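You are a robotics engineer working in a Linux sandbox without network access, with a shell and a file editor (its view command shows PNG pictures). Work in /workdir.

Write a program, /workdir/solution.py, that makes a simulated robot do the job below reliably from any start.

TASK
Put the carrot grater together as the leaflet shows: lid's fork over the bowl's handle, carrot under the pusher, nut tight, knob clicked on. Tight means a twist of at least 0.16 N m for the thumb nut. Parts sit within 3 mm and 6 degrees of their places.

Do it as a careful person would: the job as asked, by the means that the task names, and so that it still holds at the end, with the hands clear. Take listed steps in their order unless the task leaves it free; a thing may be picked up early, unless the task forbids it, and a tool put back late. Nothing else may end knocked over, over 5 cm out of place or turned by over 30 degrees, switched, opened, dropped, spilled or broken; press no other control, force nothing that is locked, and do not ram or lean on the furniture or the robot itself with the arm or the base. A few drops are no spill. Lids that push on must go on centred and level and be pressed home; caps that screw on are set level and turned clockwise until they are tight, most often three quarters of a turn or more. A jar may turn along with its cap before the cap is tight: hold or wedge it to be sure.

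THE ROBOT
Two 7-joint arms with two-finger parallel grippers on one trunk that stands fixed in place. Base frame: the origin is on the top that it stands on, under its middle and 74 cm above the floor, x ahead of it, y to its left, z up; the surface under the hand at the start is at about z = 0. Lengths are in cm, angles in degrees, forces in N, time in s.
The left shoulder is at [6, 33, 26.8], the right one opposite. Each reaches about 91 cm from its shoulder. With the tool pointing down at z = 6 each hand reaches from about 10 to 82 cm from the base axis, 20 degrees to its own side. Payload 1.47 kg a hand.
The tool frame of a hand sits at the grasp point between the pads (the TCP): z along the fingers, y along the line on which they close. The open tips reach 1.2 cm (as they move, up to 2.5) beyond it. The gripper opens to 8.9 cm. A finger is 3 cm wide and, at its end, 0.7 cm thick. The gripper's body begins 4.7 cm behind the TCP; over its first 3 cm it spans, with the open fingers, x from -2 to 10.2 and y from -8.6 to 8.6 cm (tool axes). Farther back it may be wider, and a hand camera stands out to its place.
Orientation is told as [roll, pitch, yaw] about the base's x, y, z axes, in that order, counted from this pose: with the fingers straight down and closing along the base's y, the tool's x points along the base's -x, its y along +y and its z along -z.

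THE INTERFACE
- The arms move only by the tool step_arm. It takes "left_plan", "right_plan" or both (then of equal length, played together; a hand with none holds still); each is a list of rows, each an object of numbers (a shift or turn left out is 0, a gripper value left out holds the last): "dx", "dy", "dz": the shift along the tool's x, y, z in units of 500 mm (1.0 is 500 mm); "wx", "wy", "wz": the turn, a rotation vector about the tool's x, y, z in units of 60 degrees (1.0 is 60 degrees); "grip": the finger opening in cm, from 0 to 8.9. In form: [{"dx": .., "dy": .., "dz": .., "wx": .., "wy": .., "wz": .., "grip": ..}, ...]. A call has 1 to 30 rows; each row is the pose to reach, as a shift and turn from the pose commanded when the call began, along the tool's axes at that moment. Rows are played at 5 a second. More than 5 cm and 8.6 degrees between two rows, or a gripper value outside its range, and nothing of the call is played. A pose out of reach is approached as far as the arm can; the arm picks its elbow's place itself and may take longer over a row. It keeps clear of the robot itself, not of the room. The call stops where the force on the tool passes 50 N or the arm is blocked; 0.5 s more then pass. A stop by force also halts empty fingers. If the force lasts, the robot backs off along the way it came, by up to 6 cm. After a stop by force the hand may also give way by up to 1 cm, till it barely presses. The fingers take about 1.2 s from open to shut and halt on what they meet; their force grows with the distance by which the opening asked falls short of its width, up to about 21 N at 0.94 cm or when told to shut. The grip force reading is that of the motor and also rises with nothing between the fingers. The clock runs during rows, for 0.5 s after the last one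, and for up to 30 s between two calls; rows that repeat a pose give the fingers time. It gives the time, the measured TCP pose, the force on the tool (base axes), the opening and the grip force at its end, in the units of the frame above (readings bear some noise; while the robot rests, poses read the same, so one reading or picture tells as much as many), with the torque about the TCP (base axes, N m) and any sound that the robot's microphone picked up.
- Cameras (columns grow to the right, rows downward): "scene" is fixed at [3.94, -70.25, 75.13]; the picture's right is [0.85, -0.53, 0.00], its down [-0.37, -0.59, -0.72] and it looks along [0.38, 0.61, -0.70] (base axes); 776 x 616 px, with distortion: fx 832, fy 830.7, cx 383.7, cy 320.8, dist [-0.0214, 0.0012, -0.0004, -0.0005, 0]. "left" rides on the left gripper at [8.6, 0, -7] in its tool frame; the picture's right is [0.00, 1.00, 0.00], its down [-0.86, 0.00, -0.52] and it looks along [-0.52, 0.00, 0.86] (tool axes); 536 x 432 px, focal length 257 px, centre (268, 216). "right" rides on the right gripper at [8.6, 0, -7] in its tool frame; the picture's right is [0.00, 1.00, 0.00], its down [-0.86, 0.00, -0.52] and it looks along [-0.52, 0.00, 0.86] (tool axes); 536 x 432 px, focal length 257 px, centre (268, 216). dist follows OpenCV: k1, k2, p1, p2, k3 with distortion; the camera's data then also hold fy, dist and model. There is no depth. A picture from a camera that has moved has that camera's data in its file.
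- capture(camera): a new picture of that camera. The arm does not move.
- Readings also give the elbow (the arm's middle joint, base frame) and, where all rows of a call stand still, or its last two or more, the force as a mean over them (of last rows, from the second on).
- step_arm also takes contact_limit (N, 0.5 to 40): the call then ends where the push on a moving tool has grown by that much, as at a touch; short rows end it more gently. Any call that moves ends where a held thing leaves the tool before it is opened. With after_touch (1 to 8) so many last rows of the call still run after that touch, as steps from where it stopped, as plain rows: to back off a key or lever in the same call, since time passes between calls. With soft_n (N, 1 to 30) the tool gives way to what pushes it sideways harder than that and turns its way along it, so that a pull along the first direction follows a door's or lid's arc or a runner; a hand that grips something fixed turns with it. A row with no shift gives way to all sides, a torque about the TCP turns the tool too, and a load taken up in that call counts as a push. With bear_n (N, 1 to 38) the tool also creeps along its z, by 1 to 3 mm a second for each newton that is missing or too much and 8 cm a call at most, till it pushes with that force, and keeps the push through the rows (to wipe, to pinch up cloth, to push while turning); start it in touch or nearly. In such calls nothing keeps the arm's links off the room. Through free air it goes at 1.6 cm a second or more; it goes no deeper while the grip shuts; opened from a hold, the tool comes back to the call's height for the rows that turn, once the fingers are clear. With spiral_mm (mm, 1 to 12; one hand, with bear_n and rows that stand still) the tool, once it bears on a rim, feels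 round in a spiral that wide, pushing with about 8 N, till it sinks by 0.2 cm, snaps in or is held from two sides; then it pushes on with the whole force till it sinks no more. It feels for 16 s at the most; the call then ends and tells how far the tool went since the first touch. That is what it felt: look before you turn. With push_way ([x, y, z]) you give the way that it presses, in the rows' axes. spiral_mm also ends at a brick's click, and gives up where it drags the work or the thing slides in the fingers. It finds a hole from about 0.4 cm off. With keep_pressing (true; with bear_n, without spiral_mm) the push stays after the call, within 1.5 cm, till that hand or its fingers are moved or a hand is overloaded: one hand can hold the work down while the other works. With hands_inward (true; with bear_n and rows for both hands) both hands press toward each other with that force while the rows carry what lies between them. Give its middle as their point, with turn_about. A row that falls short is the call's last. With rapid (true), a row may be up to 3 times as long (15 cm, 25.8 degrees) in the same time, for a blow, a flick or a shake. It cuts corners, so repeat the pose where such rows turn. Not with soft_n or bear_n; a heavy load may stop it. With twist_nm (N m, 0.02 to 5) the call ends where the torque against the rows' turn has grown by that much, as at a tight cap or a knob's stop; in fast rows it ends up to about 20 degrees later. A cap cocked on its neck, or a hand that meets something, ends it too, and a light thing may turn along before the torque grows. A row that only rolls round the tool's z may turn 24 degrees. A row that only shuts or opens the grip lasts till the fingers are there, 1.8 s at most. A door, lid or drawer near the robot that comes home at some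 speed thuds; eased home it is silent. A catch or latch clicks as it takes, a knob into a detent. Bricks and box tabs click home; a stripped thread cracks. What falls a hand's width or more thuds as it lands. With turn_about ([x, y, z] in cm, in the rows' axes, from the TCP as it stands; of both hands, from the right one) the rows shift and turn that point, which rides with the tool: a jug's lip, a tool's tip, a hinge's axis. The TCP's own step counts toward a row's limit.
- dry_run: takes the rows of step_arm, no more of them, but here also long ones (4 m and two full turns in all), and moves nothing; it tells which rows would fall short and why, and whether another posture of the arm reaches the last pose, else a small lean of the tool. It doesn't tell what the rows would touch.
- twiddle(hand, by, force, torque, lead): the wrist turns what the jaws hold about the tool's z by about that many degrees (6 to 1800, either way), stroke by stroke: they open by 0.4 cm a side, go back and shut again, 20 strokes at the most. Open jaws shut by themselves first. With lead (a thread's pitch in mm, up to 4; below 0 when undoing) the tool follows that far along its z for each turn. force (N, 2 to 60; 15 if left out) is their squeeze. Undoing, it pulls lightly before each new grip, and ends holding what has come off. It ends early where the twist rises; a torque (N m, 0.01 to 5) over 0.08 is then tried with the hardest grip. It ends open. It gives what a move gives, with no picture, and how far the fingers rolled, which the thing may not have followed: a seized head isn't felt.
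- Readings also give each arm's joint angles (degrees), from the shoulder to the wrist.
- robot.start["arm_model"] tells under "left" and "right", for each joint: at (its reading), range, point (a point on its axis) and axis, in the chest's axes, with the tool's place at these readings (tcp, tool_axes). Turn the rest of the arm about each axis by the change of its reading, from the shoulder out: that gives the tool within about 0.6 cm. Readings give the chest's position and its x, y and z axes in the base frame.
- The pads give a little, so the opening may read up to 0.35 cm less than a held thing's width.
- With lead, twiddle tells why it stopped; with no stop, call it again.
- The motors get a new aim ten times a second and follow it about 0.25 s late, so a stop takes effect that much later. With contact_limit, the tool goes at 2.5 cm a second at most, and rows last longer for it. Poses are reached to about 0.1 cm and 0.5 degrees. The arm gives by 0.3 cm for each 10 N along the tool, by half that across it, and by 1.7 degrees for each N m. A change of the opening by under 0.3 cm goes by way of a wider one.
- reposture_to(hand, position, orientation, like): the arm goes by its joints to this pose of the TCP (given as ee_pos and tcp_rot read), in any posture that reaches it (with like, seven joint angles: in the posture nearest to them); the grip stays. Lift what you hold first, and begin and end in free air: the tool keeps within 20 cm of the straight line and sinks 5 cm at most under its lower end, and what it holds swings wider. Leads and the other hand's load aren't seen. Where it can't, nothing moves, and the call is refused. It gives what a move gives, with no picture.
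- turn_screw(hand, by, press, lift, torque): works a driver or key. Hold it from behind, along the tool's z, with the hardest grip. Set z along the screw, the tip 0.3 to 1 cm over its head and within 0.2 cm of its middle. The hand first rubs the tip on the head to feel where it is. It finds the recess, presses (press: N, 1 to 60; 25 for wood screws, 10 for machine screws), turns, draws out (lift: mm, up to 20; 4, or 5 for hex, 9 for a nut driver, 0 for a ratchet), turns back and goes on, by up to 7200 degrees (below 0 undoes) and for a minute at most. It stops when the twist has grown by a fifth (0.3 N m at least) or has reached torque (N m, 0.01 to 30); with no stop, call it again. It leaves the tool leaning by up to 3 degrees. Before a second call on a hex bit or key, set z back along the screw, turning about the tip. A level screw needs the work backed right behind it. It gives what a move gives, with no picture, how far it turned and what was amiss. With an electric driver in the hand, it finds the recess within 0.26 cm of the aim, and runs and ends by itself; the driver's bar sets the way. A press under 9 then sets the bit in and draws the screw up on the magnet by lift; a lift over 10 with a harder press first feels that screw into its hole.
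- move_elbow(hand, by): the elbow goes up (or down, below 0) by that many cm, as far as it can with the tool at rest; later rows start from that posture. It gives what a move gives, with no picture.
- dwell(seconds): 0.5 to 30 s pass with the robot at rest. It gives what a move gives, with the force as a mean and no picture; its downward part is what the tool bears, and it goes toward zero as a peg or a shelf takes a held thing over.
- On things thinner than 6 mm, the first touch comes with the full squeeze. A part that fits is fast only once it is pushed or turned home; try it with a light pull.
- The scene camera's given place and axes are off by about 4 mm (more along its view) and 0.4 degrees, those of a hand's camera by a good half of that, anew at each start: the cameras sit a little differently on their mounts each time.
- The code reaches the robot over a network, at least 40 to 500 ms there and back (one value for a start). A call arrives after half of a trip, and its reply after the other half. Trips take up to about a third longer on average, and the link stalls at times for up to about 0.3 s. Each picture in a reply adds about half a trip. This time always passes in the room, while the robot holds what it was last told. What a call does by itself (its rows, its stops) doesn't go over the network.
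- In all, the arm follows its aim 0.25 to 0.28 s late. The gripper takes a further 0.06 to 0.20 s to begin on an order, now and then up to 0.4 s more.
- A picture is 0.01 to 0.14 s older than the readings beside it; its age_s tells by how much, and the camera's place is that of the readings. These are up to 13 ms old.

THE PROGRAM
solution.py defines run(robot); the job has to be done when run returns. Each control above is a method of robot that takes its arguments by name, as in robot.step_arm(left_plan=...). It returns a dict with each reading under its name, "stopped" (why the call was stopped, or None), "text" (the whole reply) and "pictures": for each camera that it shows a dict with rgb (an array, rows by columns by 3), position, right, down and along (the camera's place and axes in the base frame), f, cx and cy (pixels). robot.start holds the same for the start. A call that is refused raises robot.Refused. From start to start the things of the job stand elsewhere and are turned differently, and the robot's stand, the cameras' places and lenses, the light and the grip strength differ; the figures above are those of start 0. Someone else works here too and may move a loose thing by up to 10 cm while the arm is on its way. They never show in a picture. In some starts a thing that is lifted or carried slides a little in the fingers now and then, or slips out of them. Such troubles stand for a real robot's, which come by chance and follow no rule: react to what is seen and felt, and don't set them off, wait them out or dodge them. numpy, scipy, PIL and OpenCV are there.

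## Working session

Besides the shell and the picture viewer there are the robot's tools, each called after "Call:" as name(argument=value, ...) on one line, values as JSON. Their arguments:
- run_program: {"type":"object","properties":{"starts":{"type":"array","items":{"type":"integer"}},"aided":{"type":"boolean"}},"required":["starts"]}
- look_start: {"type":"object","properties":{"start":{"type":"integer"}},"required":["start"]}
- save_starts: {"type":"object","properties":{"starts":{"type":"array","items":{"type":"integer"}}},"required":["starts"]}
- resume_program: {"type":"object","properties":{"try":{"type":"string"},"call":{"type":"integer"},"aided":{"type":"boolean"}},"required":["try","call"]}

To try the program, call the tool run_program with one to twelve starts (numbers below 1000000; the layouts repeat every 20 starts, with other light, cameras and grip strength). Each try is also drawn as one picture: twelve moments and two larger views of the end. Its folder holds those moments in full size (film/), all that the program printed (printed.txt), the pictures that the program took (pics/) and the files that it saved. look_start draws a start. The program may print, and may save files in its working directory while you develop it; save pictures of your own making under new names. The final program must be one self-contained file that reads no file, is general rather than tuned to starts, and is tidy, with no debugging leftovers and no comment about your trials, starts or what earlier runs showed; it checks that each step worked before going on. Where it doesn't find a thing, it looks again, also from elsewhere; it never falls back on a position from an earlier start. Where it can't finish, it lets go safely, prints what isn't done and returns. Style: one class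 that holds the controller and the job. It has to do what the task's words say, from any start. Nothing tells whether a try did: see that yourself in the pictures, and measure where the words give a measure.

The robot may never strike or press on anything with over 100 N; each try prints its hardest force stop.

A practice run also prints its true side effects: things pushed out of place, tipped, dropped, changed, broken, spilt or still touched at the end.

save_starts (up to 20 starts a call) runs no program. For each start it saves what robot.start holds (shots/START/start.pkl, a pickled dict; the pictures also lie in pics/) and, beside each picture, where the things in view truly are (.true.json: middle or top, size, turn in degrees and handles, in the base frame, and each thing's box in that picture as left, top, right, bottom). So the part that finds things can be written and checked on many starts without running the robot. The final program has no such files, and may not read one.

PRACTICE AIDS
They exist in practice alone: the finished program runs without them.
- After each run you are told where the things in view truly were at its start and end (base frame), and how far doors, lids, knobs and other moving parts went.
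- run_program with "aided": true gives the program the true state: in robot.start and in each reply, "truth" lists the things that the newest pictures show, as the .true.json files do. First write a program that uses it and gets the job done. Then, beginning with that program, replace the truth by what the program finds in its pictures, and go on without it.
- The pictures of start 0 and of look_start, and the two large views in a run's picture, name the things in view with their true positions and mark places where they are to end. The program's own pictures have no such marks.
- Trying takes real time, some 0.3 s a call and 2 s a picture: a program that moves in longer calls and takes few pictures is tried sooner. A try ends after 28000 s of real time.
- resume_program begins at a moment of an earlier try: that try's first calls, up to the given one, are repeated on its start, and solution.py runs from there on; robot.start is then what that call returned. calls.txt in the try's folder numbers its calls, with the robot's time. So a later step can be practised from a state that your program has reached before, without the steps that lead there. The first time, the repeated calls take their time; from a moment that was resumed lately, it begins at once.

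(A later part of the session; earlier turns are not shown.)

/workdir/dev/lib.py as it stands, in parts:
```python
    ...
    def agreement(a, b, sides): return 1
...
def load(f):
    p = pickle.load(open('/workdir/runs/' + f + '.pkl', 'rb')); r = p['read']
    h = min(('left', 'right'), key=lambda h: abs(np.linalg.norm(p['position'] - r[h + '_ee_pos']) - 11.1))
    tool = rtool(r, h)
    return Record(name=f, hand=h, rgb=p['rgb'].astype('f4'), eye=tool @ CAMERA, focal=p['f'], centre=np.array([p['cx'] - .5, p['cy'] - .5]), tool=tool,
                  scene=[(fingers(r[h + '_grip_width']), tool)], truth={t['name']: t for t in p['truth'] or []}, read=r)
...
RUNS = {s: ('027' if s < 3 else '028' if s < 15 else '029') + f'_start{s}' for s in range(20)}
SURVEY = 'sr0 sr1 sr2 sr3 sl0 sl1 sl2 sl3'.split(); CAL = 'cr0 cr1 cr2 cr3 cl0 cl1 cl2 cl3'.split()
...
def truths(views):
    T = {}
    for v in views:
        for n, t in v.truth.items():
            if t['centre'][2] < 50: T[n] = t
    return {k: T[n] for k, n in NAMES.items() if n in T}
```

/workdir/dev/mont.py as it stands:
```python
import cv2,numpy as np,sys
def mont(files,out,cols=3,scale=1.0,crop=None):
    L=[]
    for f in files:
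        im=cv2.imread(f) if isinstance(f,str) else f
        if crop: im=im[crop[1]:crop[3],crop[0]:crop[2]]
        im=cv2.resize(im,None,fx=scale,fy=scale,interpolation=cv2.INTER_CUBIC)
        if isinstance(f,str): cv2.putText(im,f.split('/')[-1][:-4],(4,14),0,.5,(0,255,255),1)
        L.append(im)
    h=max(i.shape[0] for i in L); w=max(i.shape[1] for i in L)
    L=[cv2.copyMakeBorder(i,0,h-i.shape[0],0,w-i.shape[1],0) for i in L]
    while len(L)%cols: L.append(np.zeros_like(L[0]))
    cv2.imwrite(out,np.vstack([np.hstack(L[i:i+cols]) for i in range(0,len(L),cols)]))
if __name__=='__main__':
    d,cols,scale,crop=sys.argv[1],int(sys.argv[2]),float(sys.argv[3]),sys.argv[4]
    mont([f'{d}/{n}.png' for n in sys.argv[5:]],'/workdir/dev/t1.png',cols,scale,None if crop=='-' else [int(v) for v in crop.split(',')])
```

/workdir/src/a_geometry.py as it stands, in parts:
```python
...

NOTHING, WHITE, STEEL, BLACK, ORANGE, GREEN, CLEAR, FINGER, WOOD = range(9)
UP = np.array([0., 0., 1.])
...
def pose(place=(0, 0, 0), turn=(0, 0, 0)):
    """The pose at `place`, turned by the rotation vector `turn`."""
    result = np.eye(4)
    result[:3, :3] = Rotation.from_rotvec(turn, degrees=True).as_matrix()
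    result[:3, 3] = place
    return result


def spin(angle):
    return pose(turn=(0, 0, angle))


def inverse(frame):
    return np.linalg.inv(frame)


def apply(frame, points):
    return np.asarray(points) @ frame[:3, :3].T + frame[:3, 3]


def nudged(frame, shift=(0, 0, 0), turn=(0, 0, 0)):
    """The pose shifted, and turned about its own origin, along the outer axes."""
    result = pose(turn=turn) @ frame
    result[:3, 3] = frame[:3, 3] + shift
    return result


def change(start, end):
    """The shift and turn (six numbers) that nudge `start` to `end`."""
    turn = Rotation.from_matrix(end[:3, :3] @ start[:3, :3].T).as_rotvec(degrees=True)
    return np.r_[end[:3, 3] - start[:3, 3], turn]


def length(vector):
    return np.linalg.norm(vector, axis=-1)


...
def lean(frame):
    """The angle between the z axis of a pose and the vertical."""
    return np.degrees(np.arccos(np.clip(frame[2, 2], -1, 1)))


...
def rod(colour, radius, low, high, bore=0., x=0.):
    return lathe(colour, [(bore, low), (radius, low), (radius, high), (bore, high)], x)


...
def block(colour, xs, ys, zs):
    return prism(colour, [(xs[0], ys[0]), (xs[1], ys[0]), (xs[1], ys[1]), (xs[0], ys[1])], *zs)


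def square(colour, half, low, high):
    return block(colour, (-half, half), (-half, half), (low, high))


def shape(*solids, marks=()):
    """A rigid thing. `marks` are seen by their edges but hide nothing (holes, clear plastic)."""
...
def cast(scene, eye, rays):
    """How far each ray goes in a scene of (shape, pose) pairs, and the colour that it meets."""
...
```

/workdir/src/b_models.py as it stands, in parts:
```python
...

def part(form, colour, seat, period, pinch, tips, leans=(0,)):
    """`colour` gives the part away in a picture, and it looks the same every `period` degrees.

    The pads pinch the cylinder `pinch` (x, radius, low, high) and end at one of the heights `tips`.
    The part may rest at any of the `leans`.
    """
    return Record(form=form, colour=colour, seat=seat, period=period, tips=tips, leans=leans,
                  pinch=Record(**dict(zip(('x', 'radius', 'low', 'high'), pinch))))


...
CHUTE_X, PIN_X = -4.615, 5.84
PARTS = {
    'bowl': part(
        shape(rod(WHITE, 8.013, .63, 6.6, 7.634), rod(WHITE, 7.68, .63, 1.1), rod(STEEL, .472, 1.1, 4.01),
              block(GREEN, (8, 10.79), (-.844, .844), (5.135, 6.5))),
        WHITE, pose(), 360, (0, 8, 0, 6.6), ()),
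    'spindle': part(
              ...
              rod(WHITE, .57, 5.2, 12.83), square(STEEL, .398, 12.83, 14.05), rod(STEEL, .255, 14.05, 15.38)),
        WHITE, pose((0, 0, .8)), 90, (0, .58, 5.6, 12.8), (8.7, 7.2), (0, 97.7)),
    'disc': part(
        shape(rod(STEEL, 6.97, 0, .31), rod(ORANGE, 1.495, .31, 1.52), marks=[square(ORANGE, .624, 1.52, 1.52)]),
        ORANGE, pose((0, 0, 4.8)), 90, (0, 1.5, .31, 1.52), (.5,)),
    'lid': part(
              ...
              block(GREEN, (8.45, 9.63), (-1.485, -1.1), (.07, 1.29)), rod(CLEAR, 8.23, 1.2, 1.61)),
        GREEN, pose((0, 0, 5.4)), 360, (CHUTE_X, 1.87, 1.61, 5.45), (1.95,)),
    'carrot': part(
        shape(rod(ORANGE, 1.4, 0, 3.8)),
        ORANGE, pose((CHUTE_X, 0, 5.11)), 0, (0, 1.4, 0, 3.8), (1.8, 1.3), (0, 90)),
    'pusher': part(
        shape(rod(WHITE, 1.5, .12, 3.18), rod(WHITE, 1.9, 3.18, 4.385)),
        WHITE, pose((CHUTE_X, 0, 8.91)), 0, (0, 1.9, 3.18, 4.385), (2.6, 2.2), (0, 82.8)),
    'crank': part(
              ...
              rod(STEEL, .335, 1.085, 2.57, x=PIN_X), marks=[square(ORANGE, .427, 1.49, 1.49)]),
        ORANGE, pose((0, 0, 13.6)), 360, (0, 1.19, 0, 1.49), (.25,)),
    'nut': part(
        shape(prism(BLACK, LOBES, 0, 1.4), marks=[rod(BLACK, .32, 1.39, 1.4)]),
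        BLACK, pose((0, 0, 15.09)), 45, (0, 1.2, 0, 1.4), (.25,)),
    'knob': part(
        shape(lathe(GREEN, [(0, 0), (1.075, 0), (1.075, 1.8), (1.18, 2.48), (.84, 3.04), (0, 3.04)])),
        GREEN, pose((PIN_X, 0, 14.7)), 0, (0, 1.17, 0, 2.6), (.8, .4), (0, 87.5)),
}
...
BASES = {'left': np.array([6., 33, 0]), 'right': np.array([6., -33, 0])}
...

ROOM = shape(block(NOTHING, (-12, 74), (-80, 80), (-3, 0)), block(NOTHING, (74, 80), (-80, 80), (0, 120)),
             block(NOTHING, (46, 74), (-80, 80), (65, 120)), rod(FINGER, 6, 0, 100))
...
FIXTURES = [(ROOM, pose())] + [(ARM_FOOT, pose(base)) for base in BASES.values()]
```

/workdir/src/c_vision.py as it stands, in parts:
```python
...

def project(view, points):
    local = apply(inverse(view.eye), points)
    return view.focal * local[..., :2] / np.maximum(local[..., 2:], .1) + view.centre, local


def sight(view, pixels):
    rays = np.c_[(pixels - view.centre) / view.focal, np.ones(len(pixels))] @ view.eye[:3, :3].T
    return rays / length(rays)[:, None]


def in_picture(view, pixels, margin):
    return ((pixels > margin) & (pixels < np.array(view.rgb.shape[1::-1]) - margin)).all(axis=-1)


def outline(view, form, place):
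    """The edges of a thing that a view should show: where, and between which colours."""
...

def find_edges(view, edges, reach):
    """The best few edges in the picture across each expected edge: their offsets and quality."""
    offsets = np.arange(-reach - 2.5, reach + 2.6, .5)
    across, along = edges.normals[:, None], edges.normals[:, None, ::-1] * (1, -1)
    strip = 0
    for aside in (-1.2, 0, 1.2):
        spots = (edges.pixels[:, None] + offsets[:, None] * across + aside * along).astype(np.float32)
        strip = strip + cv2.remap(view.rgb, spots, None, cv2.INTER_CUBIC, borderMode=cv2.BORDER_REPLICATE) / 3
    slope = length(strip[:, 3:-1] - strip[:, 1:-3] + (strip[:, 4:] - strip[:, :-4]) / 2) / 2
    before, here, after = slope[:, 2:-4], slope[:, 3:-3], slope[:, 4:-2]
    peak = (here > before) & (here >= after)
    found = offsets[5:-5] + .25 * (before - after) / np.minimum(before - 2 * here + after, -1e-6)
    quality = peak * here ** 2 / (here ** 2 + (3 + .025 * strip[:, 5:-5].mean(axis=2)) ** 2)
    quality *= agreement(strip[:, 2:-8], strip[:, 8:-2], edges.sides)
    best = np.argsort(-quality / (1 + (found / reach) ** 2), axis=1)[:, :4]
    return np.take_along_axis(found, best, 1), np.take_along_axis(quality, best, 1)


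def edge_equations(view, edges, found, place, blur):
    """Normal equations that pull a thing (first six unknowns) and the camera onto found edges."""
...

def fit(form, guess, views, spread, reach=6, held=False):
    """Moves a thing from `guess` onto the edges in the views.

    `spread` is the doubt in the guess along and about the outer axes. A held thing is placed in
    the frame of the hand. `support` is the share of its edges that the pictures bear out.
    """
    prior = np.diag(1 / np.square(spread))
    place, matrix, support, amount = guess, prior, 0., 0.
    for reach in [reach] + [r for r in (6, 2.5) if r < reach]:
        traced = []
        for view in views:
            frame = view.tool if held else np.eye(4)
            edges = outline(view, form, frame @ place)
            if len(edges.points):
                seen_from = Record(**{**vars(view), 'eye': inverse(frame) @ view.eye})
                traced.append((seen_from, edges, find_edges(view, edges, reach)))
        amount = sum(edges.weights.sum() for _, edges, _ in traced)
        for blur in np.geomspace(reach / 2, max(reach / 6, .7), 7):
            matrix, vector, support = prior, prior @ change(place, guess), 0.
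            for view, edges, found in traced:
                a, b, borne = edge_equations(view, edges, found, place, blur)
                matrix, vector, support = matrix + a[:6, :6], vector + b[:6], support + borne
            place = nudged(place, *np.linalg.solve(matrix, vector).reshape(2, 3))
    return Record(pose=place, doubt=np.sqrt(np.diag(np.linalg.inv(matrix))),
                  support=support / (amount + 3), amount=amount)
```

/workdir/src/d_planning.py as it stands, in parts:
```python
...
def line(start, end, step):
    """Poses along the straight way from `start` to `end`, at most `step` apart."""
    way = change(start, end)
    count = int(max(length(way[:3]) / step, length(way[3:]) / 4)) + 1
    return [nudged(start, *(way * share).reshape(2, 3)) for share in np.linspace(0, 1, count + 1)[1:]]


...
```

View /workdir/dev/t1.png

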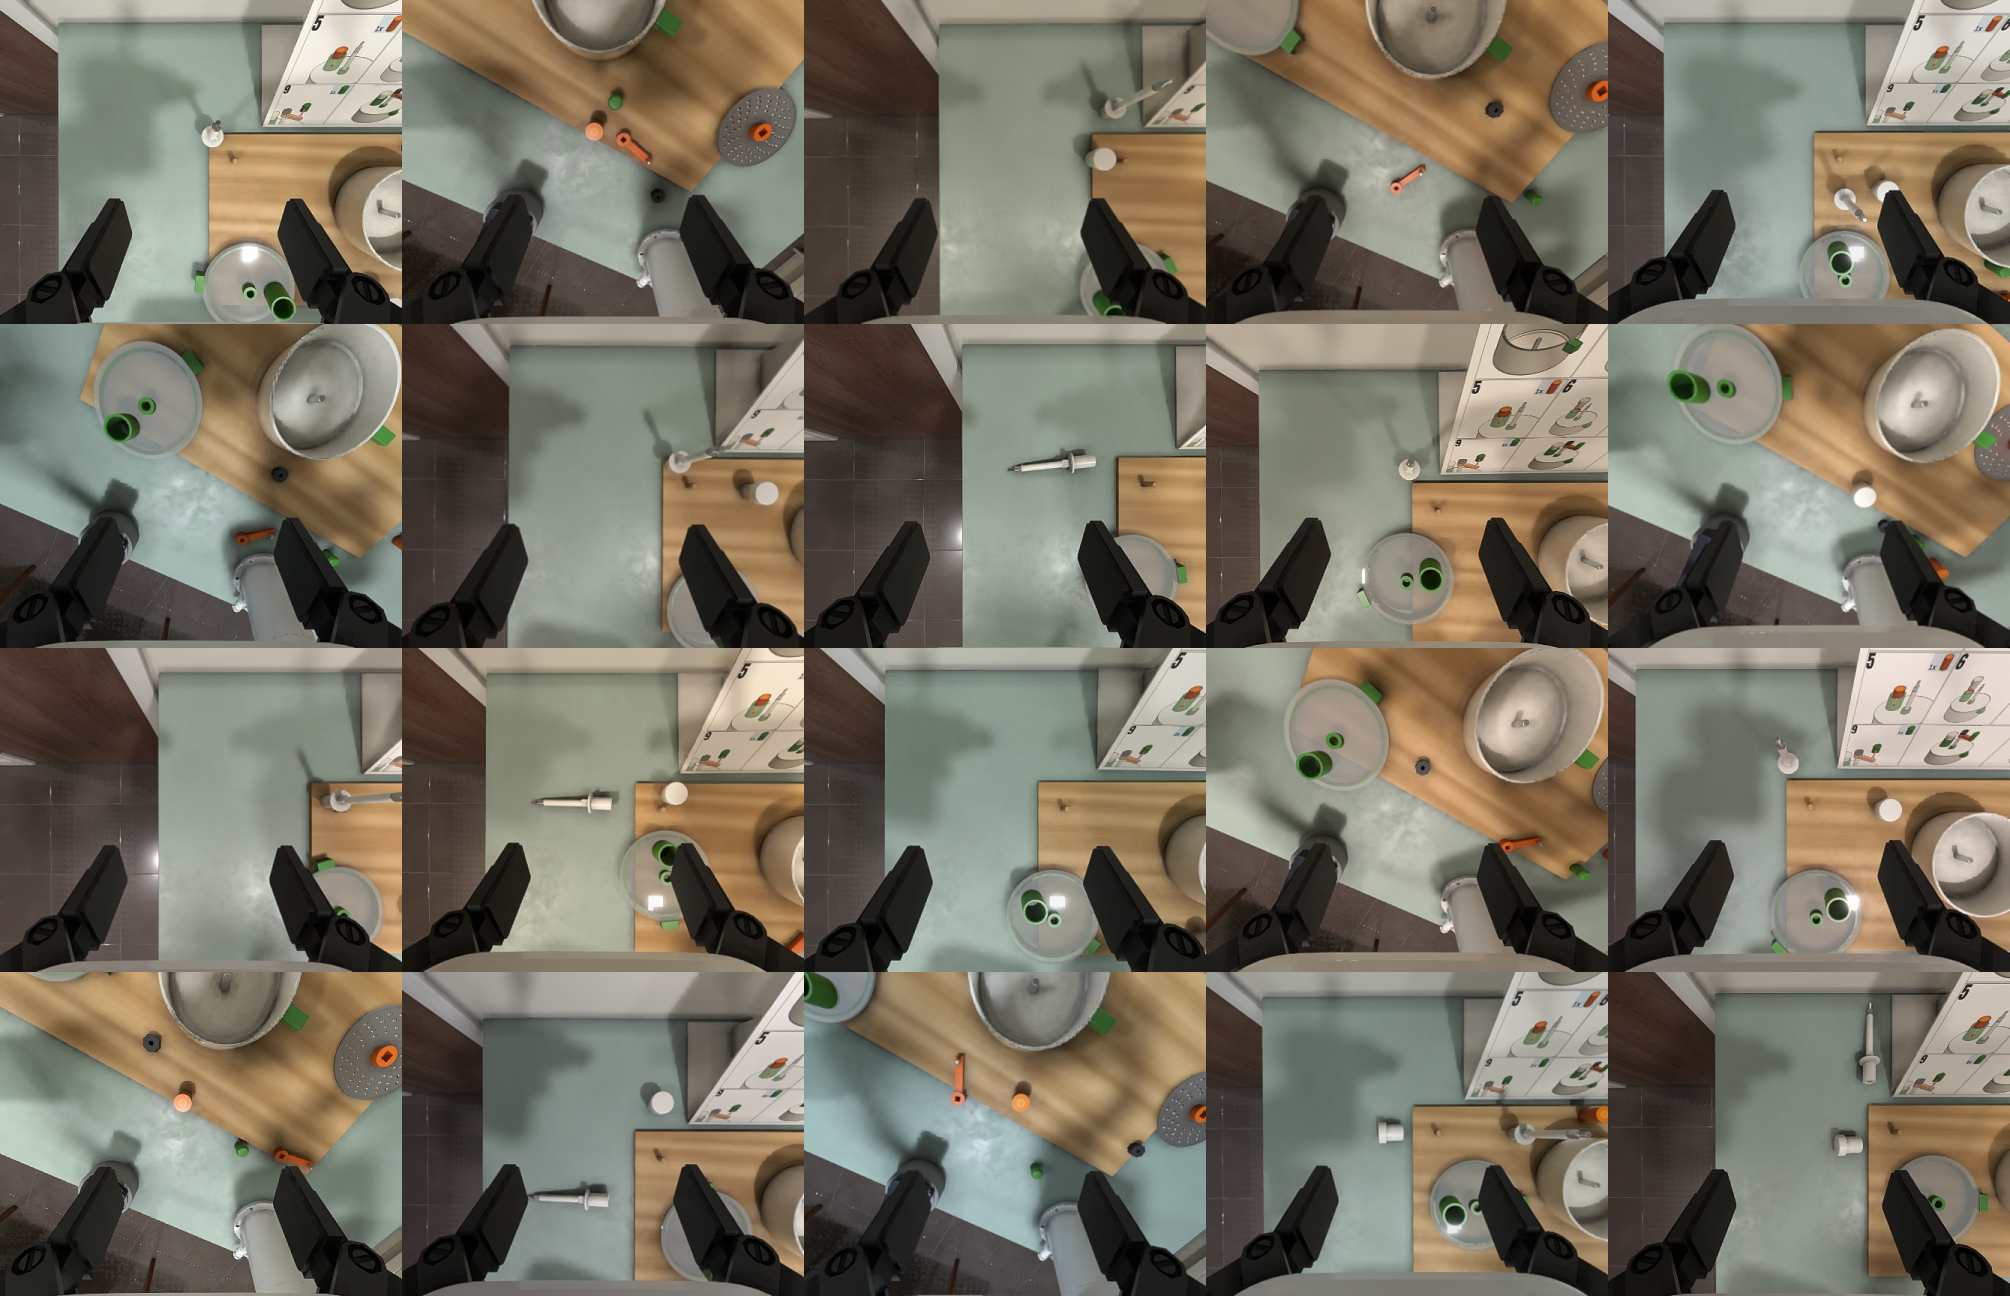

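```bash
cd /workdir; cat >> dev/lib.py <<'E'
CENTRE = dict(bowl=(1.39, 0, 3.3), spindle=(0, 0, 7.7), disc=(0, 0, .75), lid=(.7, 0, 2.7), carrot=(0, 0, 1.9), pusher=(0, 0, 2.2), crank=(2.74, 0, 1.3), nut=(0, 0, .7), knob=(0, 0, 1.5))
def true_pose(name, t): return pose(t['centre'], (0, 0, t['yaw'])) @ pose(-np.array(CENTRE[name]))
E
cat > dev/e9.py <<'E'
exec(open('/workdir/dev/lib.py').read())
B = shape(block(WOOD, (-16, 16), (-31, 31), (0, 1)))
data = []
for s in range(20):
    V = [load(f'{RUNS[s]}/{n}') for n in SURVEY]; T = truths(V)
    names = [n for n in PARTS if T[n]['tilt'] < 10]
    scene = [(PARTS[n].form, true_pose(n, T[n])) for n in names] + [(B, pose((*T['board']['centre'][:2], 0)))]
    for v in V:
        px = np.mgrid[0:432:2, 0:536:2][::-1].reshape(2, -1).T.astype(float); rays = sight(v, px)
        depth, col = cast(scene + v.scene + FIXTURES[1:], v.eye[:3, 3], rays)
        g = v.eye[:3, 3] - rays * v.eye[2, 3] / rays[:, 2:]
        table = (col == 0) & (g[:, 0] > 12) & (g[:, 0] < T['board']['centre'][0] + 15) & (abs(g[:, 1] - T['board']['centre'][1]) < 55)
        col = np.where(table, 9, col).reshape(216, 268); col[195:] = 0
        rgb = cv2.GaussianBlur(v.rgb, (0, 0), .8)[::2, ::2]
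        for c in range(1, 10):
            m = cv2.erode((col == c).astype('u1'), np.ones((3, 3), 'u1')) > 0
            x = rgb[m]; x = x[np.random.permutation(len(x))[:400]]
            if len(x): data.append(np.c_[x, np.full(len(x), c), np.full(len(x), s), np.full(len(x), v.hand == 'left')])
np.save('/tmp/col.npy', np.concatenate(data))
E
python3 dev/e9.py; cat > dev/e10.py <<'E'
import numpy as np, cv2
np.set_printoptions(precision=2, suppress=True, linewidth=200)
d = np.load('/tmp/col.npy'); L = np.log(d[:, :3] + 6); F = np.c_[L[:, 0] - L[:, 1], L[:, 2] - L[:, 1], L.mean(1)]
N = F.copy()
for s in range(20):
    o = []
    for h in (0, 1):
        m = (d[:, 4] == s) & (d[:, 5] == h); ref = np.median(F[m & (d[:, 3] == 9)], 0); w = np.median(F[m & (d[:, 3] == 8)], 0); wh = np.median(F[m & (d[:, 3] == 1)], 0); N[m] -= w; o.append(f'{w} table {ref - w} white {wh - w}')
    if s < 8: print(s, *o)
cols = {1: (255, 255, 255), 2: (255, 120, 120), 3: (200, 0, 200), 4: (0, 100, 255), 5: (0, 255, 0), 6: (255, 255, 0), 8: (0, 200, 200), 9: (100, 140, 60)}
ims = []
for a, b, sc, off in ((0, 1, (500, 500), (-.9, -1.)), (0, 2, (500, 280), (-.9, -2.4))):
    im = np.zeros((1000, 950, 3), 'u1')
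    for t in np.arange(-3, 3, .25):
        cv2.line(im, (int((t - off[0]) * sc[0]), 0), (int((t - off[0]) * sc[0]), 999), (50, 50, 50) if t else (120,)*3); cv2.line(im, (0, int((t - off[1]) * sc[1])), (999, int((t - off[1]) * sc[1])), (50, 50, 50) if t else (120,)*3)
    idx = np.concatenate([np.random.permutation(np.flatnonzero(d[:, 3] == c))[:6000] for c in cols]); np.random.shuffle(idx)
    for i in idx: cv2.circle(im, (int((N[i, a] - off[0]) * sc[0]), int((N[i, b] - off[1]) * sc[1])), 1, cols[int(d[i, 3])], -1)
    ims.append(im)
cv2.imwrite('/workdir/dev/t1.png', np.hstack(ims))
for c in cols: print(c, *np.percentile(N[d[:, 3] == c], [2, 16, 50, 84, 98], axis=0).T)
E
python3 dev/e10.py
```

```text
0 [ 0.25 -0.38  4.95] table [-0.3   0.28 -0.01] white [-0.16  0.22 -0.05] [ 0.21 -0.36  4.95] table [-0.29  0.29  0.13] white [-0.16  0.23 -0.02]
1 [ 0.24 -0.38  4.74] table [-0.31  0.29  0.02] white [-0.16  0.22 -0.05] [ 0.27 -0.41  4.81] table [-0.3   0.29  0.17] white [-0.16  0.24  0.04]
2 [ 0.25 -0.42  4.76] table [-0.31  0.3   0.14] white [-0.18  0.27  0.1 ] [ 0.26 -0.42  4.8 ] table [-0.3   0.3   0.24] white [-0.19  0.28  0.18]
3 [ 0.27 -0.41  4.83] table [-0.3   0.28 -0.03] white [-0.17  0.26  0.05] [ 0.28 -0.41  4.8 ] table [-0.3   0.3   0.17] white [-0.19  0.28  0.12]
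4 [ 0.19 -0.35  4.84] table [-0.31  0.29  0.  ] white [-0.16  0.23 -0.04] [ 0.21 -0.35  4.91] table [-0.29  0.29  0.14] white [-0.18  0.27  0.18]
5 [ 0.19 -0.34  4.78] table [-0.31  0.3   0.24] white [-0.18  0.27  0.17] [ 0.2  -0.32  4.89] table [-0.29  0.28  0.15] white [-0.18  0.25 -0.09]
6 [ 0.23 -0.37  5.  ] table [-0.3   0.28  0.07] white [-0.16  0.25  0.08] [ 0.24 -0.38  4.87] table [-0.29  0.3   0.19] white [-0.18  0.28  0.16]
7 [ 0.22 -0.39  4.89] table [-0.31  0.3   0.19] white [-0.17  0.27  0.14] [ 0.23 -0.37  4.91] table [-0.29  0.3   0.14] white [-0.16  0.24  0.09]
1 [-0.21 -0.19 -0.17 -0.1  -0.04] [0.07 0.16 0.26 0.3  0.32] [-0.76 -0.3   0.07  0.4   0.56]
2 [-0.24 -0.21 -0.19 -0.16 -0.06] [0.19 0.29 0.31 0.35 0.38] [-0.56 -0.35 -0.18  0.17  0.63]
3 [-0.27 -0.22 -0.21 -0.09  0.03] [-0.02  0.2   0.35  0.37  0.39] [-2.08 -1.46 -0.84 -0.4  -0.18]
4 [-0.05  0.25  0.45  0.55  0.87] [-0.98 -0.63 -0.35  0.02  0.25] [-1.76 -1.09 -0.4   0.02  0.41]
5 [-1.06 -0.77 -0.66 -0.49 -0.27] [-0.88 -0.59 -0.38 -0.12  0.21] [-2.24 -1.38 -0.76 -0.23  0.19]
6 [-0.32 -0.25 -0.19 -0.17 -0.16] [0.19 0.26 0.29 0.31 0.33] [-0.17 -0.01  0.07  0.16  0.27]
8 [-0.04 -0.02  0.    0.03  0.06] [-0.08 -0.04  0.    0.04  0.09] [-0.66 -0.24  0.    0.14  0.26]
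9 [-0.32 -0.31 -0.3  -0.29 -0.27] [0.25 0.27 0.29 0.3  0.32] [-0.42 -0.15  0.12  0.26  0.39]
```

View /workdir/dev/t1.png

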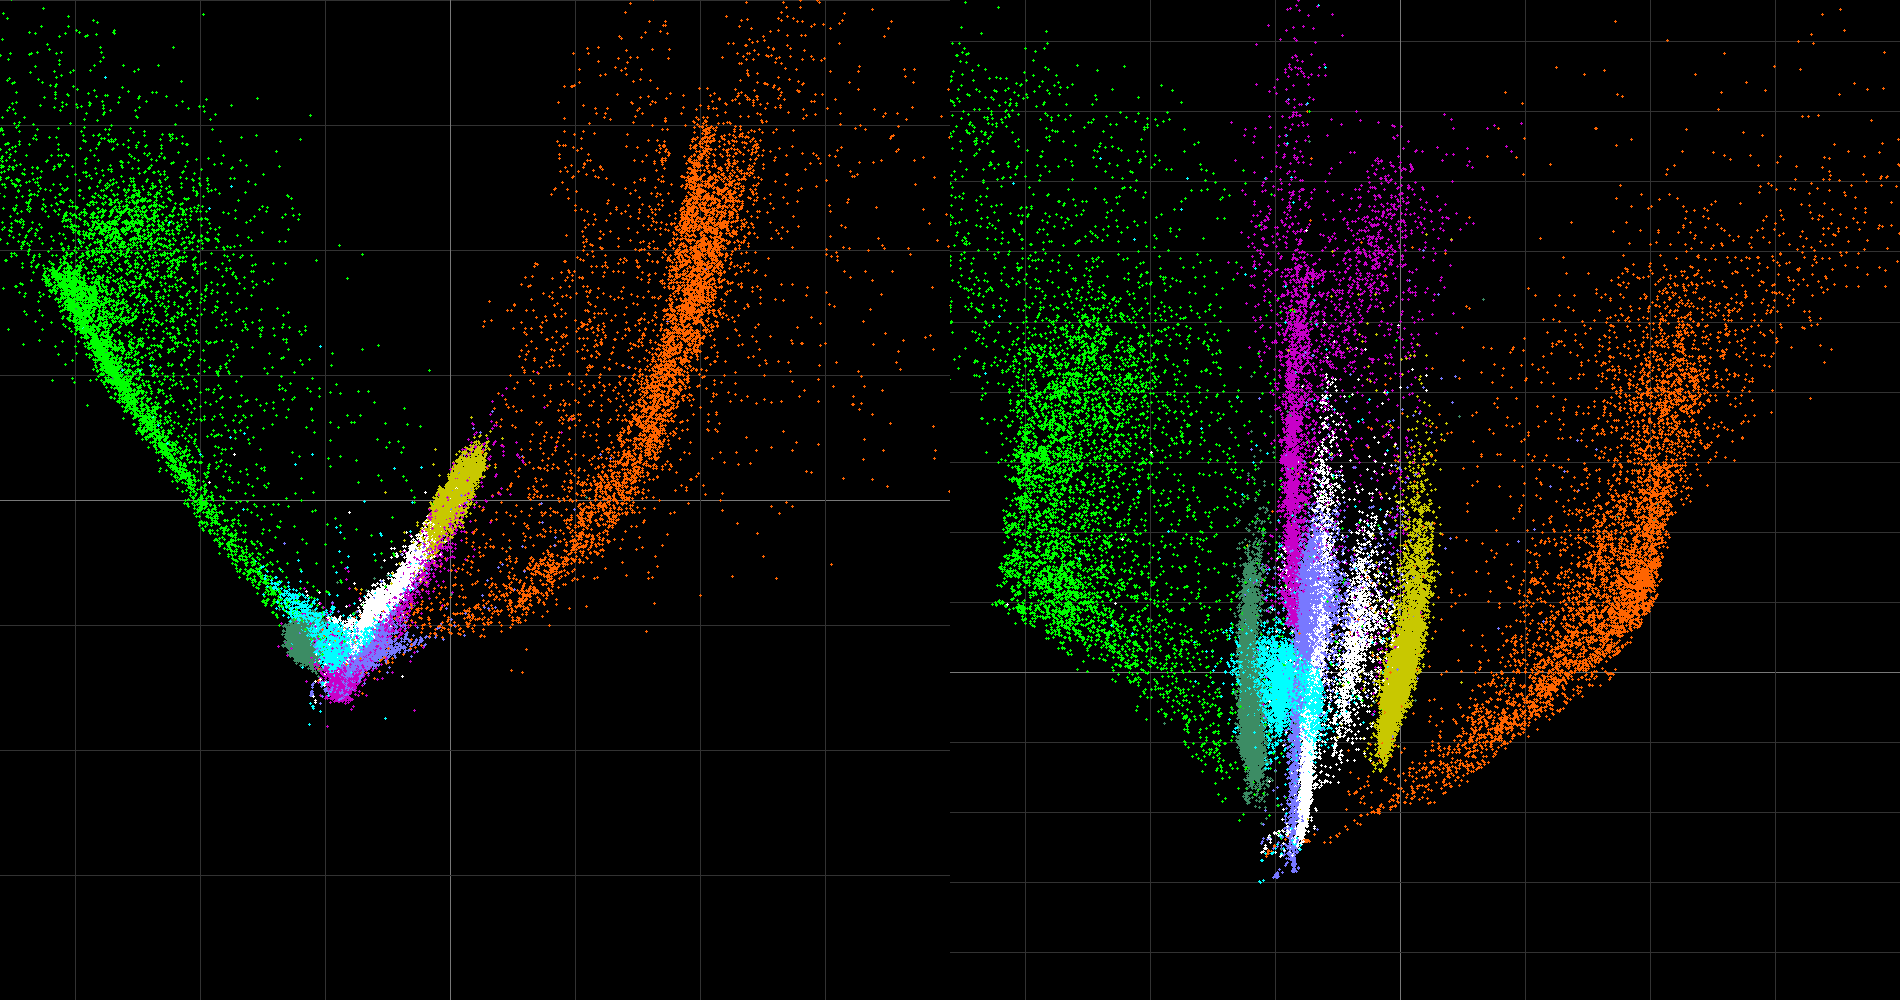

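```bash
cd /workdir; sed -i 's/^NOTHING, WHITE, STEEL, BLACK, ORANGE, GREEN, CLEAR, FINGER, WOOD = range(9)/NOTHING, WHITE, STEEL, BLACK, ORANGE, GREEN, CLEAR, FINGER, WOOD, TABLE = range(10)/' src/a_geometry.py
python3 - <<'E'
s = open('/workdir/src/c_vision.py').read()
head = '''
# ---------------------------------------------------------------- colours

def hues(rgb):
    """Redness, blueness and lightness, as logarithms."""
    red, green, blue = np.moveaxis(np.log(np.maximum(rgb, 0) + 6), -1, 0)
    return np.stack([red - green, blue - green, (red + green + blue) / 3], axis=-1)


def table_tint(views):
    """The hues of the table top as one camera shows them, found by way of the board's wood."""
    samples = np.concatenate([hues(view.rgb[::4, ::4]).reshape(-1, 3) for view in views])
    tint = np.array([.23, -.38, 0])
    for step, radius in (((0, 0), .16), ((0, 0), .1), ((-.3, .29), .06), ((0, 0), .04)):
        near = length(samples[:, :2] - tint[:2] - step) < radius
        if near.any():
            tint = np.median(samples[near], axis=0)
    return tint


def likeness(rgb, tint):
    """How well each pixel suits each of the colours, from 0 to 1."""
    def over(value, softness):
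        return np.clip(.5 + value / softness, 0, 1)

    red, blue, light = np.moveaxis(hues(rgb) - tint, -1, 0)
    orange = over(np.maximum(red - .44, .845 * red + .535 * blue - .22), .08)
    green = over(-red - .3 * blue - .08, .08)
    table = over(.055 - np.hypot(red, blue), .04)
    wood = over(red - blue - .47, .08) * (1 - orange) * (1 - green)
    grey = 1 - np.maximum.reduce([orange, green, table, wood])
    dark = np.maximum(grey * over(-.3 - light, .2), over(-1.2 - light, .3) * (1 - orange) * (1 - green))
    pale = grey * over(light + .85, .2)
    return np.stack([np.ones_like(grey), pale, grey, dark, orange, green, grey, dark, wood, table])

'''
s = head + s
s = s.replace("""    quality *= agreement(strip[:, 2:-8], strip[:, 8:-2], edges.sides)
""", """    suits, row = .3 + .7 * likeness(strip, view.tint), np.arange(len(strip))
    quality *= suits[edges.sides[:, 0], row, 1:-9] * suits[edges.sides[:, 1], row, 9:-1]
""")
s = s[:s.index("def fit(")] + '''def fit(form, guess, views, spread, reach=6, held=False, play=1e-6):
    """Moves a thing from `guess` onto the edges in the views.

    `spread` is the doubt in the guess along and about the outer axes, `play` that in the camera's
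    mount, whose correction is `remount`. A held thing is placed in the frame of the hand.
    `support` is the share of its edges that the pictures bear out.
    """
    prior = np.diag(1 / np.square(np.r_[spread, [play] * 6]))
    place, remount = guess, pose()
    for reach in [reach] + [r for r in (6, 2.5) if r < reach]:
        traced = []
        for view in views:
            frame = view.tool if held else pose()
            edges = outline(altered(view, eye=view.eye @ remount), form, frame @ place)
            if len(edges.points):
                traced.append((view, inverse(frame) @ view.eye, edges, find_edges(view, edges, reach)))
        for blur in np.geomspace(reach / 2, max(reach / 6, .7), 7):
            matrix, vector, borne = prior, prior @ np.r_[change(place, guess), change(remount, pose())], 0.
            for view, eye, edges, found in traced:
                terms = edge_equations(altered(view, eye=eye @ remount), edges, found, place, blur)
                matrix, vector, borne = matrix + terms[0], vector + terms[1], borne + terms[2]
            steps = np.linalg.solve(matrix, vector).reshape(4, 3)
            place, remount = nudged(place, *steps[:2]), remount @ pose(*steps[2:])
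    expected = sum(edges.weights.sum() for _, _, edges, _ in traced)
    return Record(pose=place, remount=remount, doubt=np.sqrt(np.diag(np.linalg.inv(matrix))),
                  support=borne / (expected + 3), expected=expected)


# ---------------------------------------------------------------- finding things

def match(form, places, views):
    """For each pose: the share of the thing that falls on its own colours in the views."""
    every = len(form.edges) // 150 + 1
    inner = (form.edges[:, 0] - .15 * form.edges[:, 2:].sum(axis=1))[::every]
    points = places[:, None, :3, 3] + inner @ places[:, :3, :3].transpose(0, 2, 1)
    total, count = 0., len(inner) / 3
    for view in views:
        pixels = project(view, points)[0]
        inside = in_picture(view, pixels, 1)
        column, row = np.moveaxis(np.int32(pixels + .5) * inside[..., None], -1, 0)
        inside &= view.open[row, column]
        total = total + (view.suits[form.colours[::every], row, column] * inside).sum(axis=1)
        count = count + inside.sum(axis=1)
    return total / count


def patches(view, colour, radius, scene):
    """Rays through round patches of a colour, about `radius` wide, and the height of the ground."""
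    mask = cv2.morphologyEx(np.uint8((view.suits[colour] > .5) & view.open), cv2.MORPH_CLOSE, np.ones((3, 3)))
    depth = cv2.GaussianBlur(cv2.distanceTransform(mask, cv2.DIST_L2, 5), (0, 0), 1)
    row, column = np.nonzero((depth == cv2.dilate(depth, np.ones((9, 9)))) & (depth > 2))
    rays = sight(view, np.c_[column, row])
    reach, met = cast(scene, view.eye[:3, 3], rays)
    size = depth[row, column] * reach / view.focal / radius
    good = (size > .45) & (size < 1.9) & (met != colour) & (met != NOTHING) & (rays[:, 2] < -.3)
    return zip(rays[good], view.eye[2, 3] + reach[good] * rays[good, 2])


def guesses(kind, views, scene):
    """Likely poses of a part, the best first."""
    colour, spot, radius = kind.sign
    rests = [np.array([spin(yaw) @ pose(turn=(0, tip, 0)) for yaw in range(0, 360 if tip else kind.period or 1, 10)])
             for tip in kind.leans]
    found = []
    for view in views:
        for ray, ground in patches(view, colour, radius, scene):
            for rest in rests:
                height = ground + apply(rest[0], spot)[2] - apply(rest[0], kind.form.edges[:, 0])[:, 2].min()
                places = rest.copy()
                places[:, :3, 3] = view.eye[:3, 3] + ray * (height - view.eye[2, 3]) / ray[2] - rest[:, :3, :3] @ spot
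                scores = match(kind.form, places, views)
                found.append((scores.max(), places[scores.argmax()]))
    kept = []
    for score, place in sorted(found, key=lambda pair: -pair[0]):
        if score > .4 and all(length(place[:3, 3] - other[:3, 3]) > 1 or abs(lean(place) - lean(other)) > 20
                              for other in kept):
            kept.append(place)
    return kept


def best_views(form, place, views, count):
    """The views that show most of a thing."""
    def shown(view):
        pixels, local = project(view, apply(place, form.edges[::5, 0]))
        inside = in_picture(view, pixels, 4)
        column, row = np.int32(pixels[inside]).T
        return (view.open[row, column] / length(local[inside])).sum()

    return sorted(views, key=shown)[-count:]


def find(kind, views, scene):
    """The best fit of a part anywhere in the views, or None. `scene` holds what is known."""
    views = [altered(view, scene=view.scene + scene) for view in views]
    fits = [fit(kind.form, guess, best_views(kind.form, guess, views, 3), (1, 1, .6, 4, 4, 10), 12)
            for guess in guesses(kind, views, scene)[:6]]
    return max(fits, key=lambda result: result.support, default=None)
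'''
s = s.replace("def project(view, points):", '''def altered(view, **changes):
    return Record(**{**vars(view), **changes})


def tinted(view, tint):
    """The view with its colours sorted out."""
    return altered(view, tint=tint, suits=np.float16(likeness(cv2.GaussianBlur(view.rgb, (0, 0), .7), tint)))


def project(view, points):''')
s = s.replace("def find_edges(", '''def open_pixels(view):
    """The pixels that the hand's own fingers and body leave free."""
    size = view.rgb.shape[:2]
    row, column = np.mgrid[2:size[0]:4, 2:size[1]:4]
    depth = cast(view.scene, view.eye[:3, 3], sight(view, np.c_[column.ravel(), row.ravel()]))[0]
    free = cv2.erode(np.uint8(np.isinf(depth).reshape(row.shape) & (row < .9 * size[0])), np.ones((3, 3)))
    return cv2.resize(free, size[::-1], interpolation=cv2.INTER_NEAREST) > 0


def find_edges(''')
open('/workdir/src/c_vision.py', 'w').write(s)

s = open('/workdir/src/b_models.py').read()
s = s.replace('''def part(form, colour, seat, period, pinch, tips, leans=(0,)):
    """`colour` gives the part away in a picture, and it looks the same every `period` degrees.

    The pads pinch the cylinder `pinch` (x, radius, low, high) and end at one of the heights `tips`.
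    The part may rest at any of the `leans`.
    """
    return Record(form=form, colour=colour,''', '''def part(form, sign, seat, period, pinch, tips, leans=(0,)):
    """`sign` (colour, place, radius) gives the part away in a picture.

    It looks the same every `period` degrees and may rest at any of the `leans`. The pads pinch
    the cylinder `pinch` (x, radius, low, high) and end at one of the heights `tips`.
    """
    return Record(form=form, sign=sign,''')
for a, b in (("WHITE, pose(), 360", "(GREEN, (9.4, 0, 5.9), .9), pose(), 360"), ("WHITE, pose((0, 0, .8))", "(WHITE, (0, 0, 3.3), 1.5), pose((0, 0, .8))"),
             ("ORANGE, pose((0, 0, 4.8))", "(ORANGE, (0, 0, .9), 1.5), pose((0, 0, 4.8))"), ("GREEN, pose((0, 0, 5.4))", "(GREEN, (CHUTE_X, 0, 3.5), 1.9), pose((0, 0, 5.4))"),
             ("ORANGE, pose((CHUTE_X, 0, 5.11))", "(ORANGE, (0, 0, 1.9), 1.4), pose((CHUTE_X, 0, 5.11))"), ("WHITE, pose((CHUTE_X, 0, 8.91))", "(WHITE, (0, 0, 3.2), 1.8), pose((CHUTE_X, 0, 8.91))"),
             ("ORANGE, pose((0, 0, 13.6))", "(ORANGE, (0, 0, .8), 1.2), pose((0, 0, 13.6))"), ("BLACK, pose((0, 0, 15.09))", "(BLACK, (0, 0, .7), 1.2), pose((0, 0, 15.09))"),
             ("GREEN, pose((PIN_X, 0, 14.7))", "(GREEN, (0, 0, 1.7), 1.15), pose((PIN_X, 0, 14.7))")):
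    assert a in s; s = s.replace(a, b)
s = s[:s.index("ROOM = shape")] + '''TOP = shape(block(TABLE, (-6, 80), (-80, 80), (-3, 0)), rod(NOTHING, 6, 0, 100))
ARM_FOOT = shape(rod(NOTHING, 6.4, 0, 1.5), rod(NOTHING, 5, 1.5, 16), rod(NOTHING, 7, 16, 30))
FIXTURES = [(TOP, pose())] + [(ARM_FOOT, pose(base)) for base in BASES.values()]

# These share the bowl's axes. The board's frame lies under the bowl, the leaflet's on its lower edge.
BOARD = shape(block(WOOD, (-31, 31), (-18, 14), (-1, 0)))
PEG = shape(rod(WOOD, .5, 0, 2.8)), pose((-27.5, 10.5, 0))
WALL = shape(block(NOTHING, (-90, 90), (35, 40), (-1, 120)), block(NOTHING, (-90, 90), (7, 35), (64, 120)))
LEAFLET = shape(block(WHITE, (-21, 21), (0, 30), (0, 0)))
LEAFLET_BULK = shape(block(NOTHING, (-21, 21), (0, 30), (-12, -.05)))
LEAFLET_PLACE = pose((0, 15.4, -1), (62, 0, 0))
'''
open('/workdir/src/b_models.py', 'w').write(s)
E
cat >> dev/lib.py <<'E'
def prepared(s, names=SURVEY + CAL):
    V = [load(f'{RUNS[s]}/{n}') for n in names]
    tint = {h: table_tint([v for v in V if v.hand == h and v.name.split('/')[1][0] == 's']) for h in BASES}
    V = [tinted(v, tint[v.hand]) for v in V]
    for v in V: v.open = open_pixels(v)
    return V
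def classes(v):
    pal = np.array([(0, 0, 0), (255, 255, 255), (0, 0, 0), (255, 0, 255), (0, 100, 255), (0, 255, 0), (0, 0, 0), (0, 0, 0), (0, 110, 130), (90, 90, 60)], 'f4')
    return (np.einsum('chw,ck->hwk', np.float32(v.suits), pal).clip(0, 255) * (.4 + .6 * v.open[..., None])).astype('u1')
E
python3 - <<'E'
exec(open('/workdir/dev/lib.py').read())
L = []
for s, ids in ((1, (0, 1, 5)), (11, (1, 4, 6)), (17, (1, 3, 5))):
    V = prepared(s, SURVEY); print(V[0].tint, V[-1].tint)
    L += [classes(V[i]) for i in ids] + [V[ids[-1]].rgb[..., ::-1].astype('u1')]
mont(L, 'dev/t1.png', 4)
E
```

```text
[-0.071 -0.088  4.803] [-0.03  -0.126  4.906]
[-0.023 -0.157  4.802] [-0.022 -0.133  5.054]
[-0.146 -0.014  5.002] [-0.107 -0.028  5.074]
```

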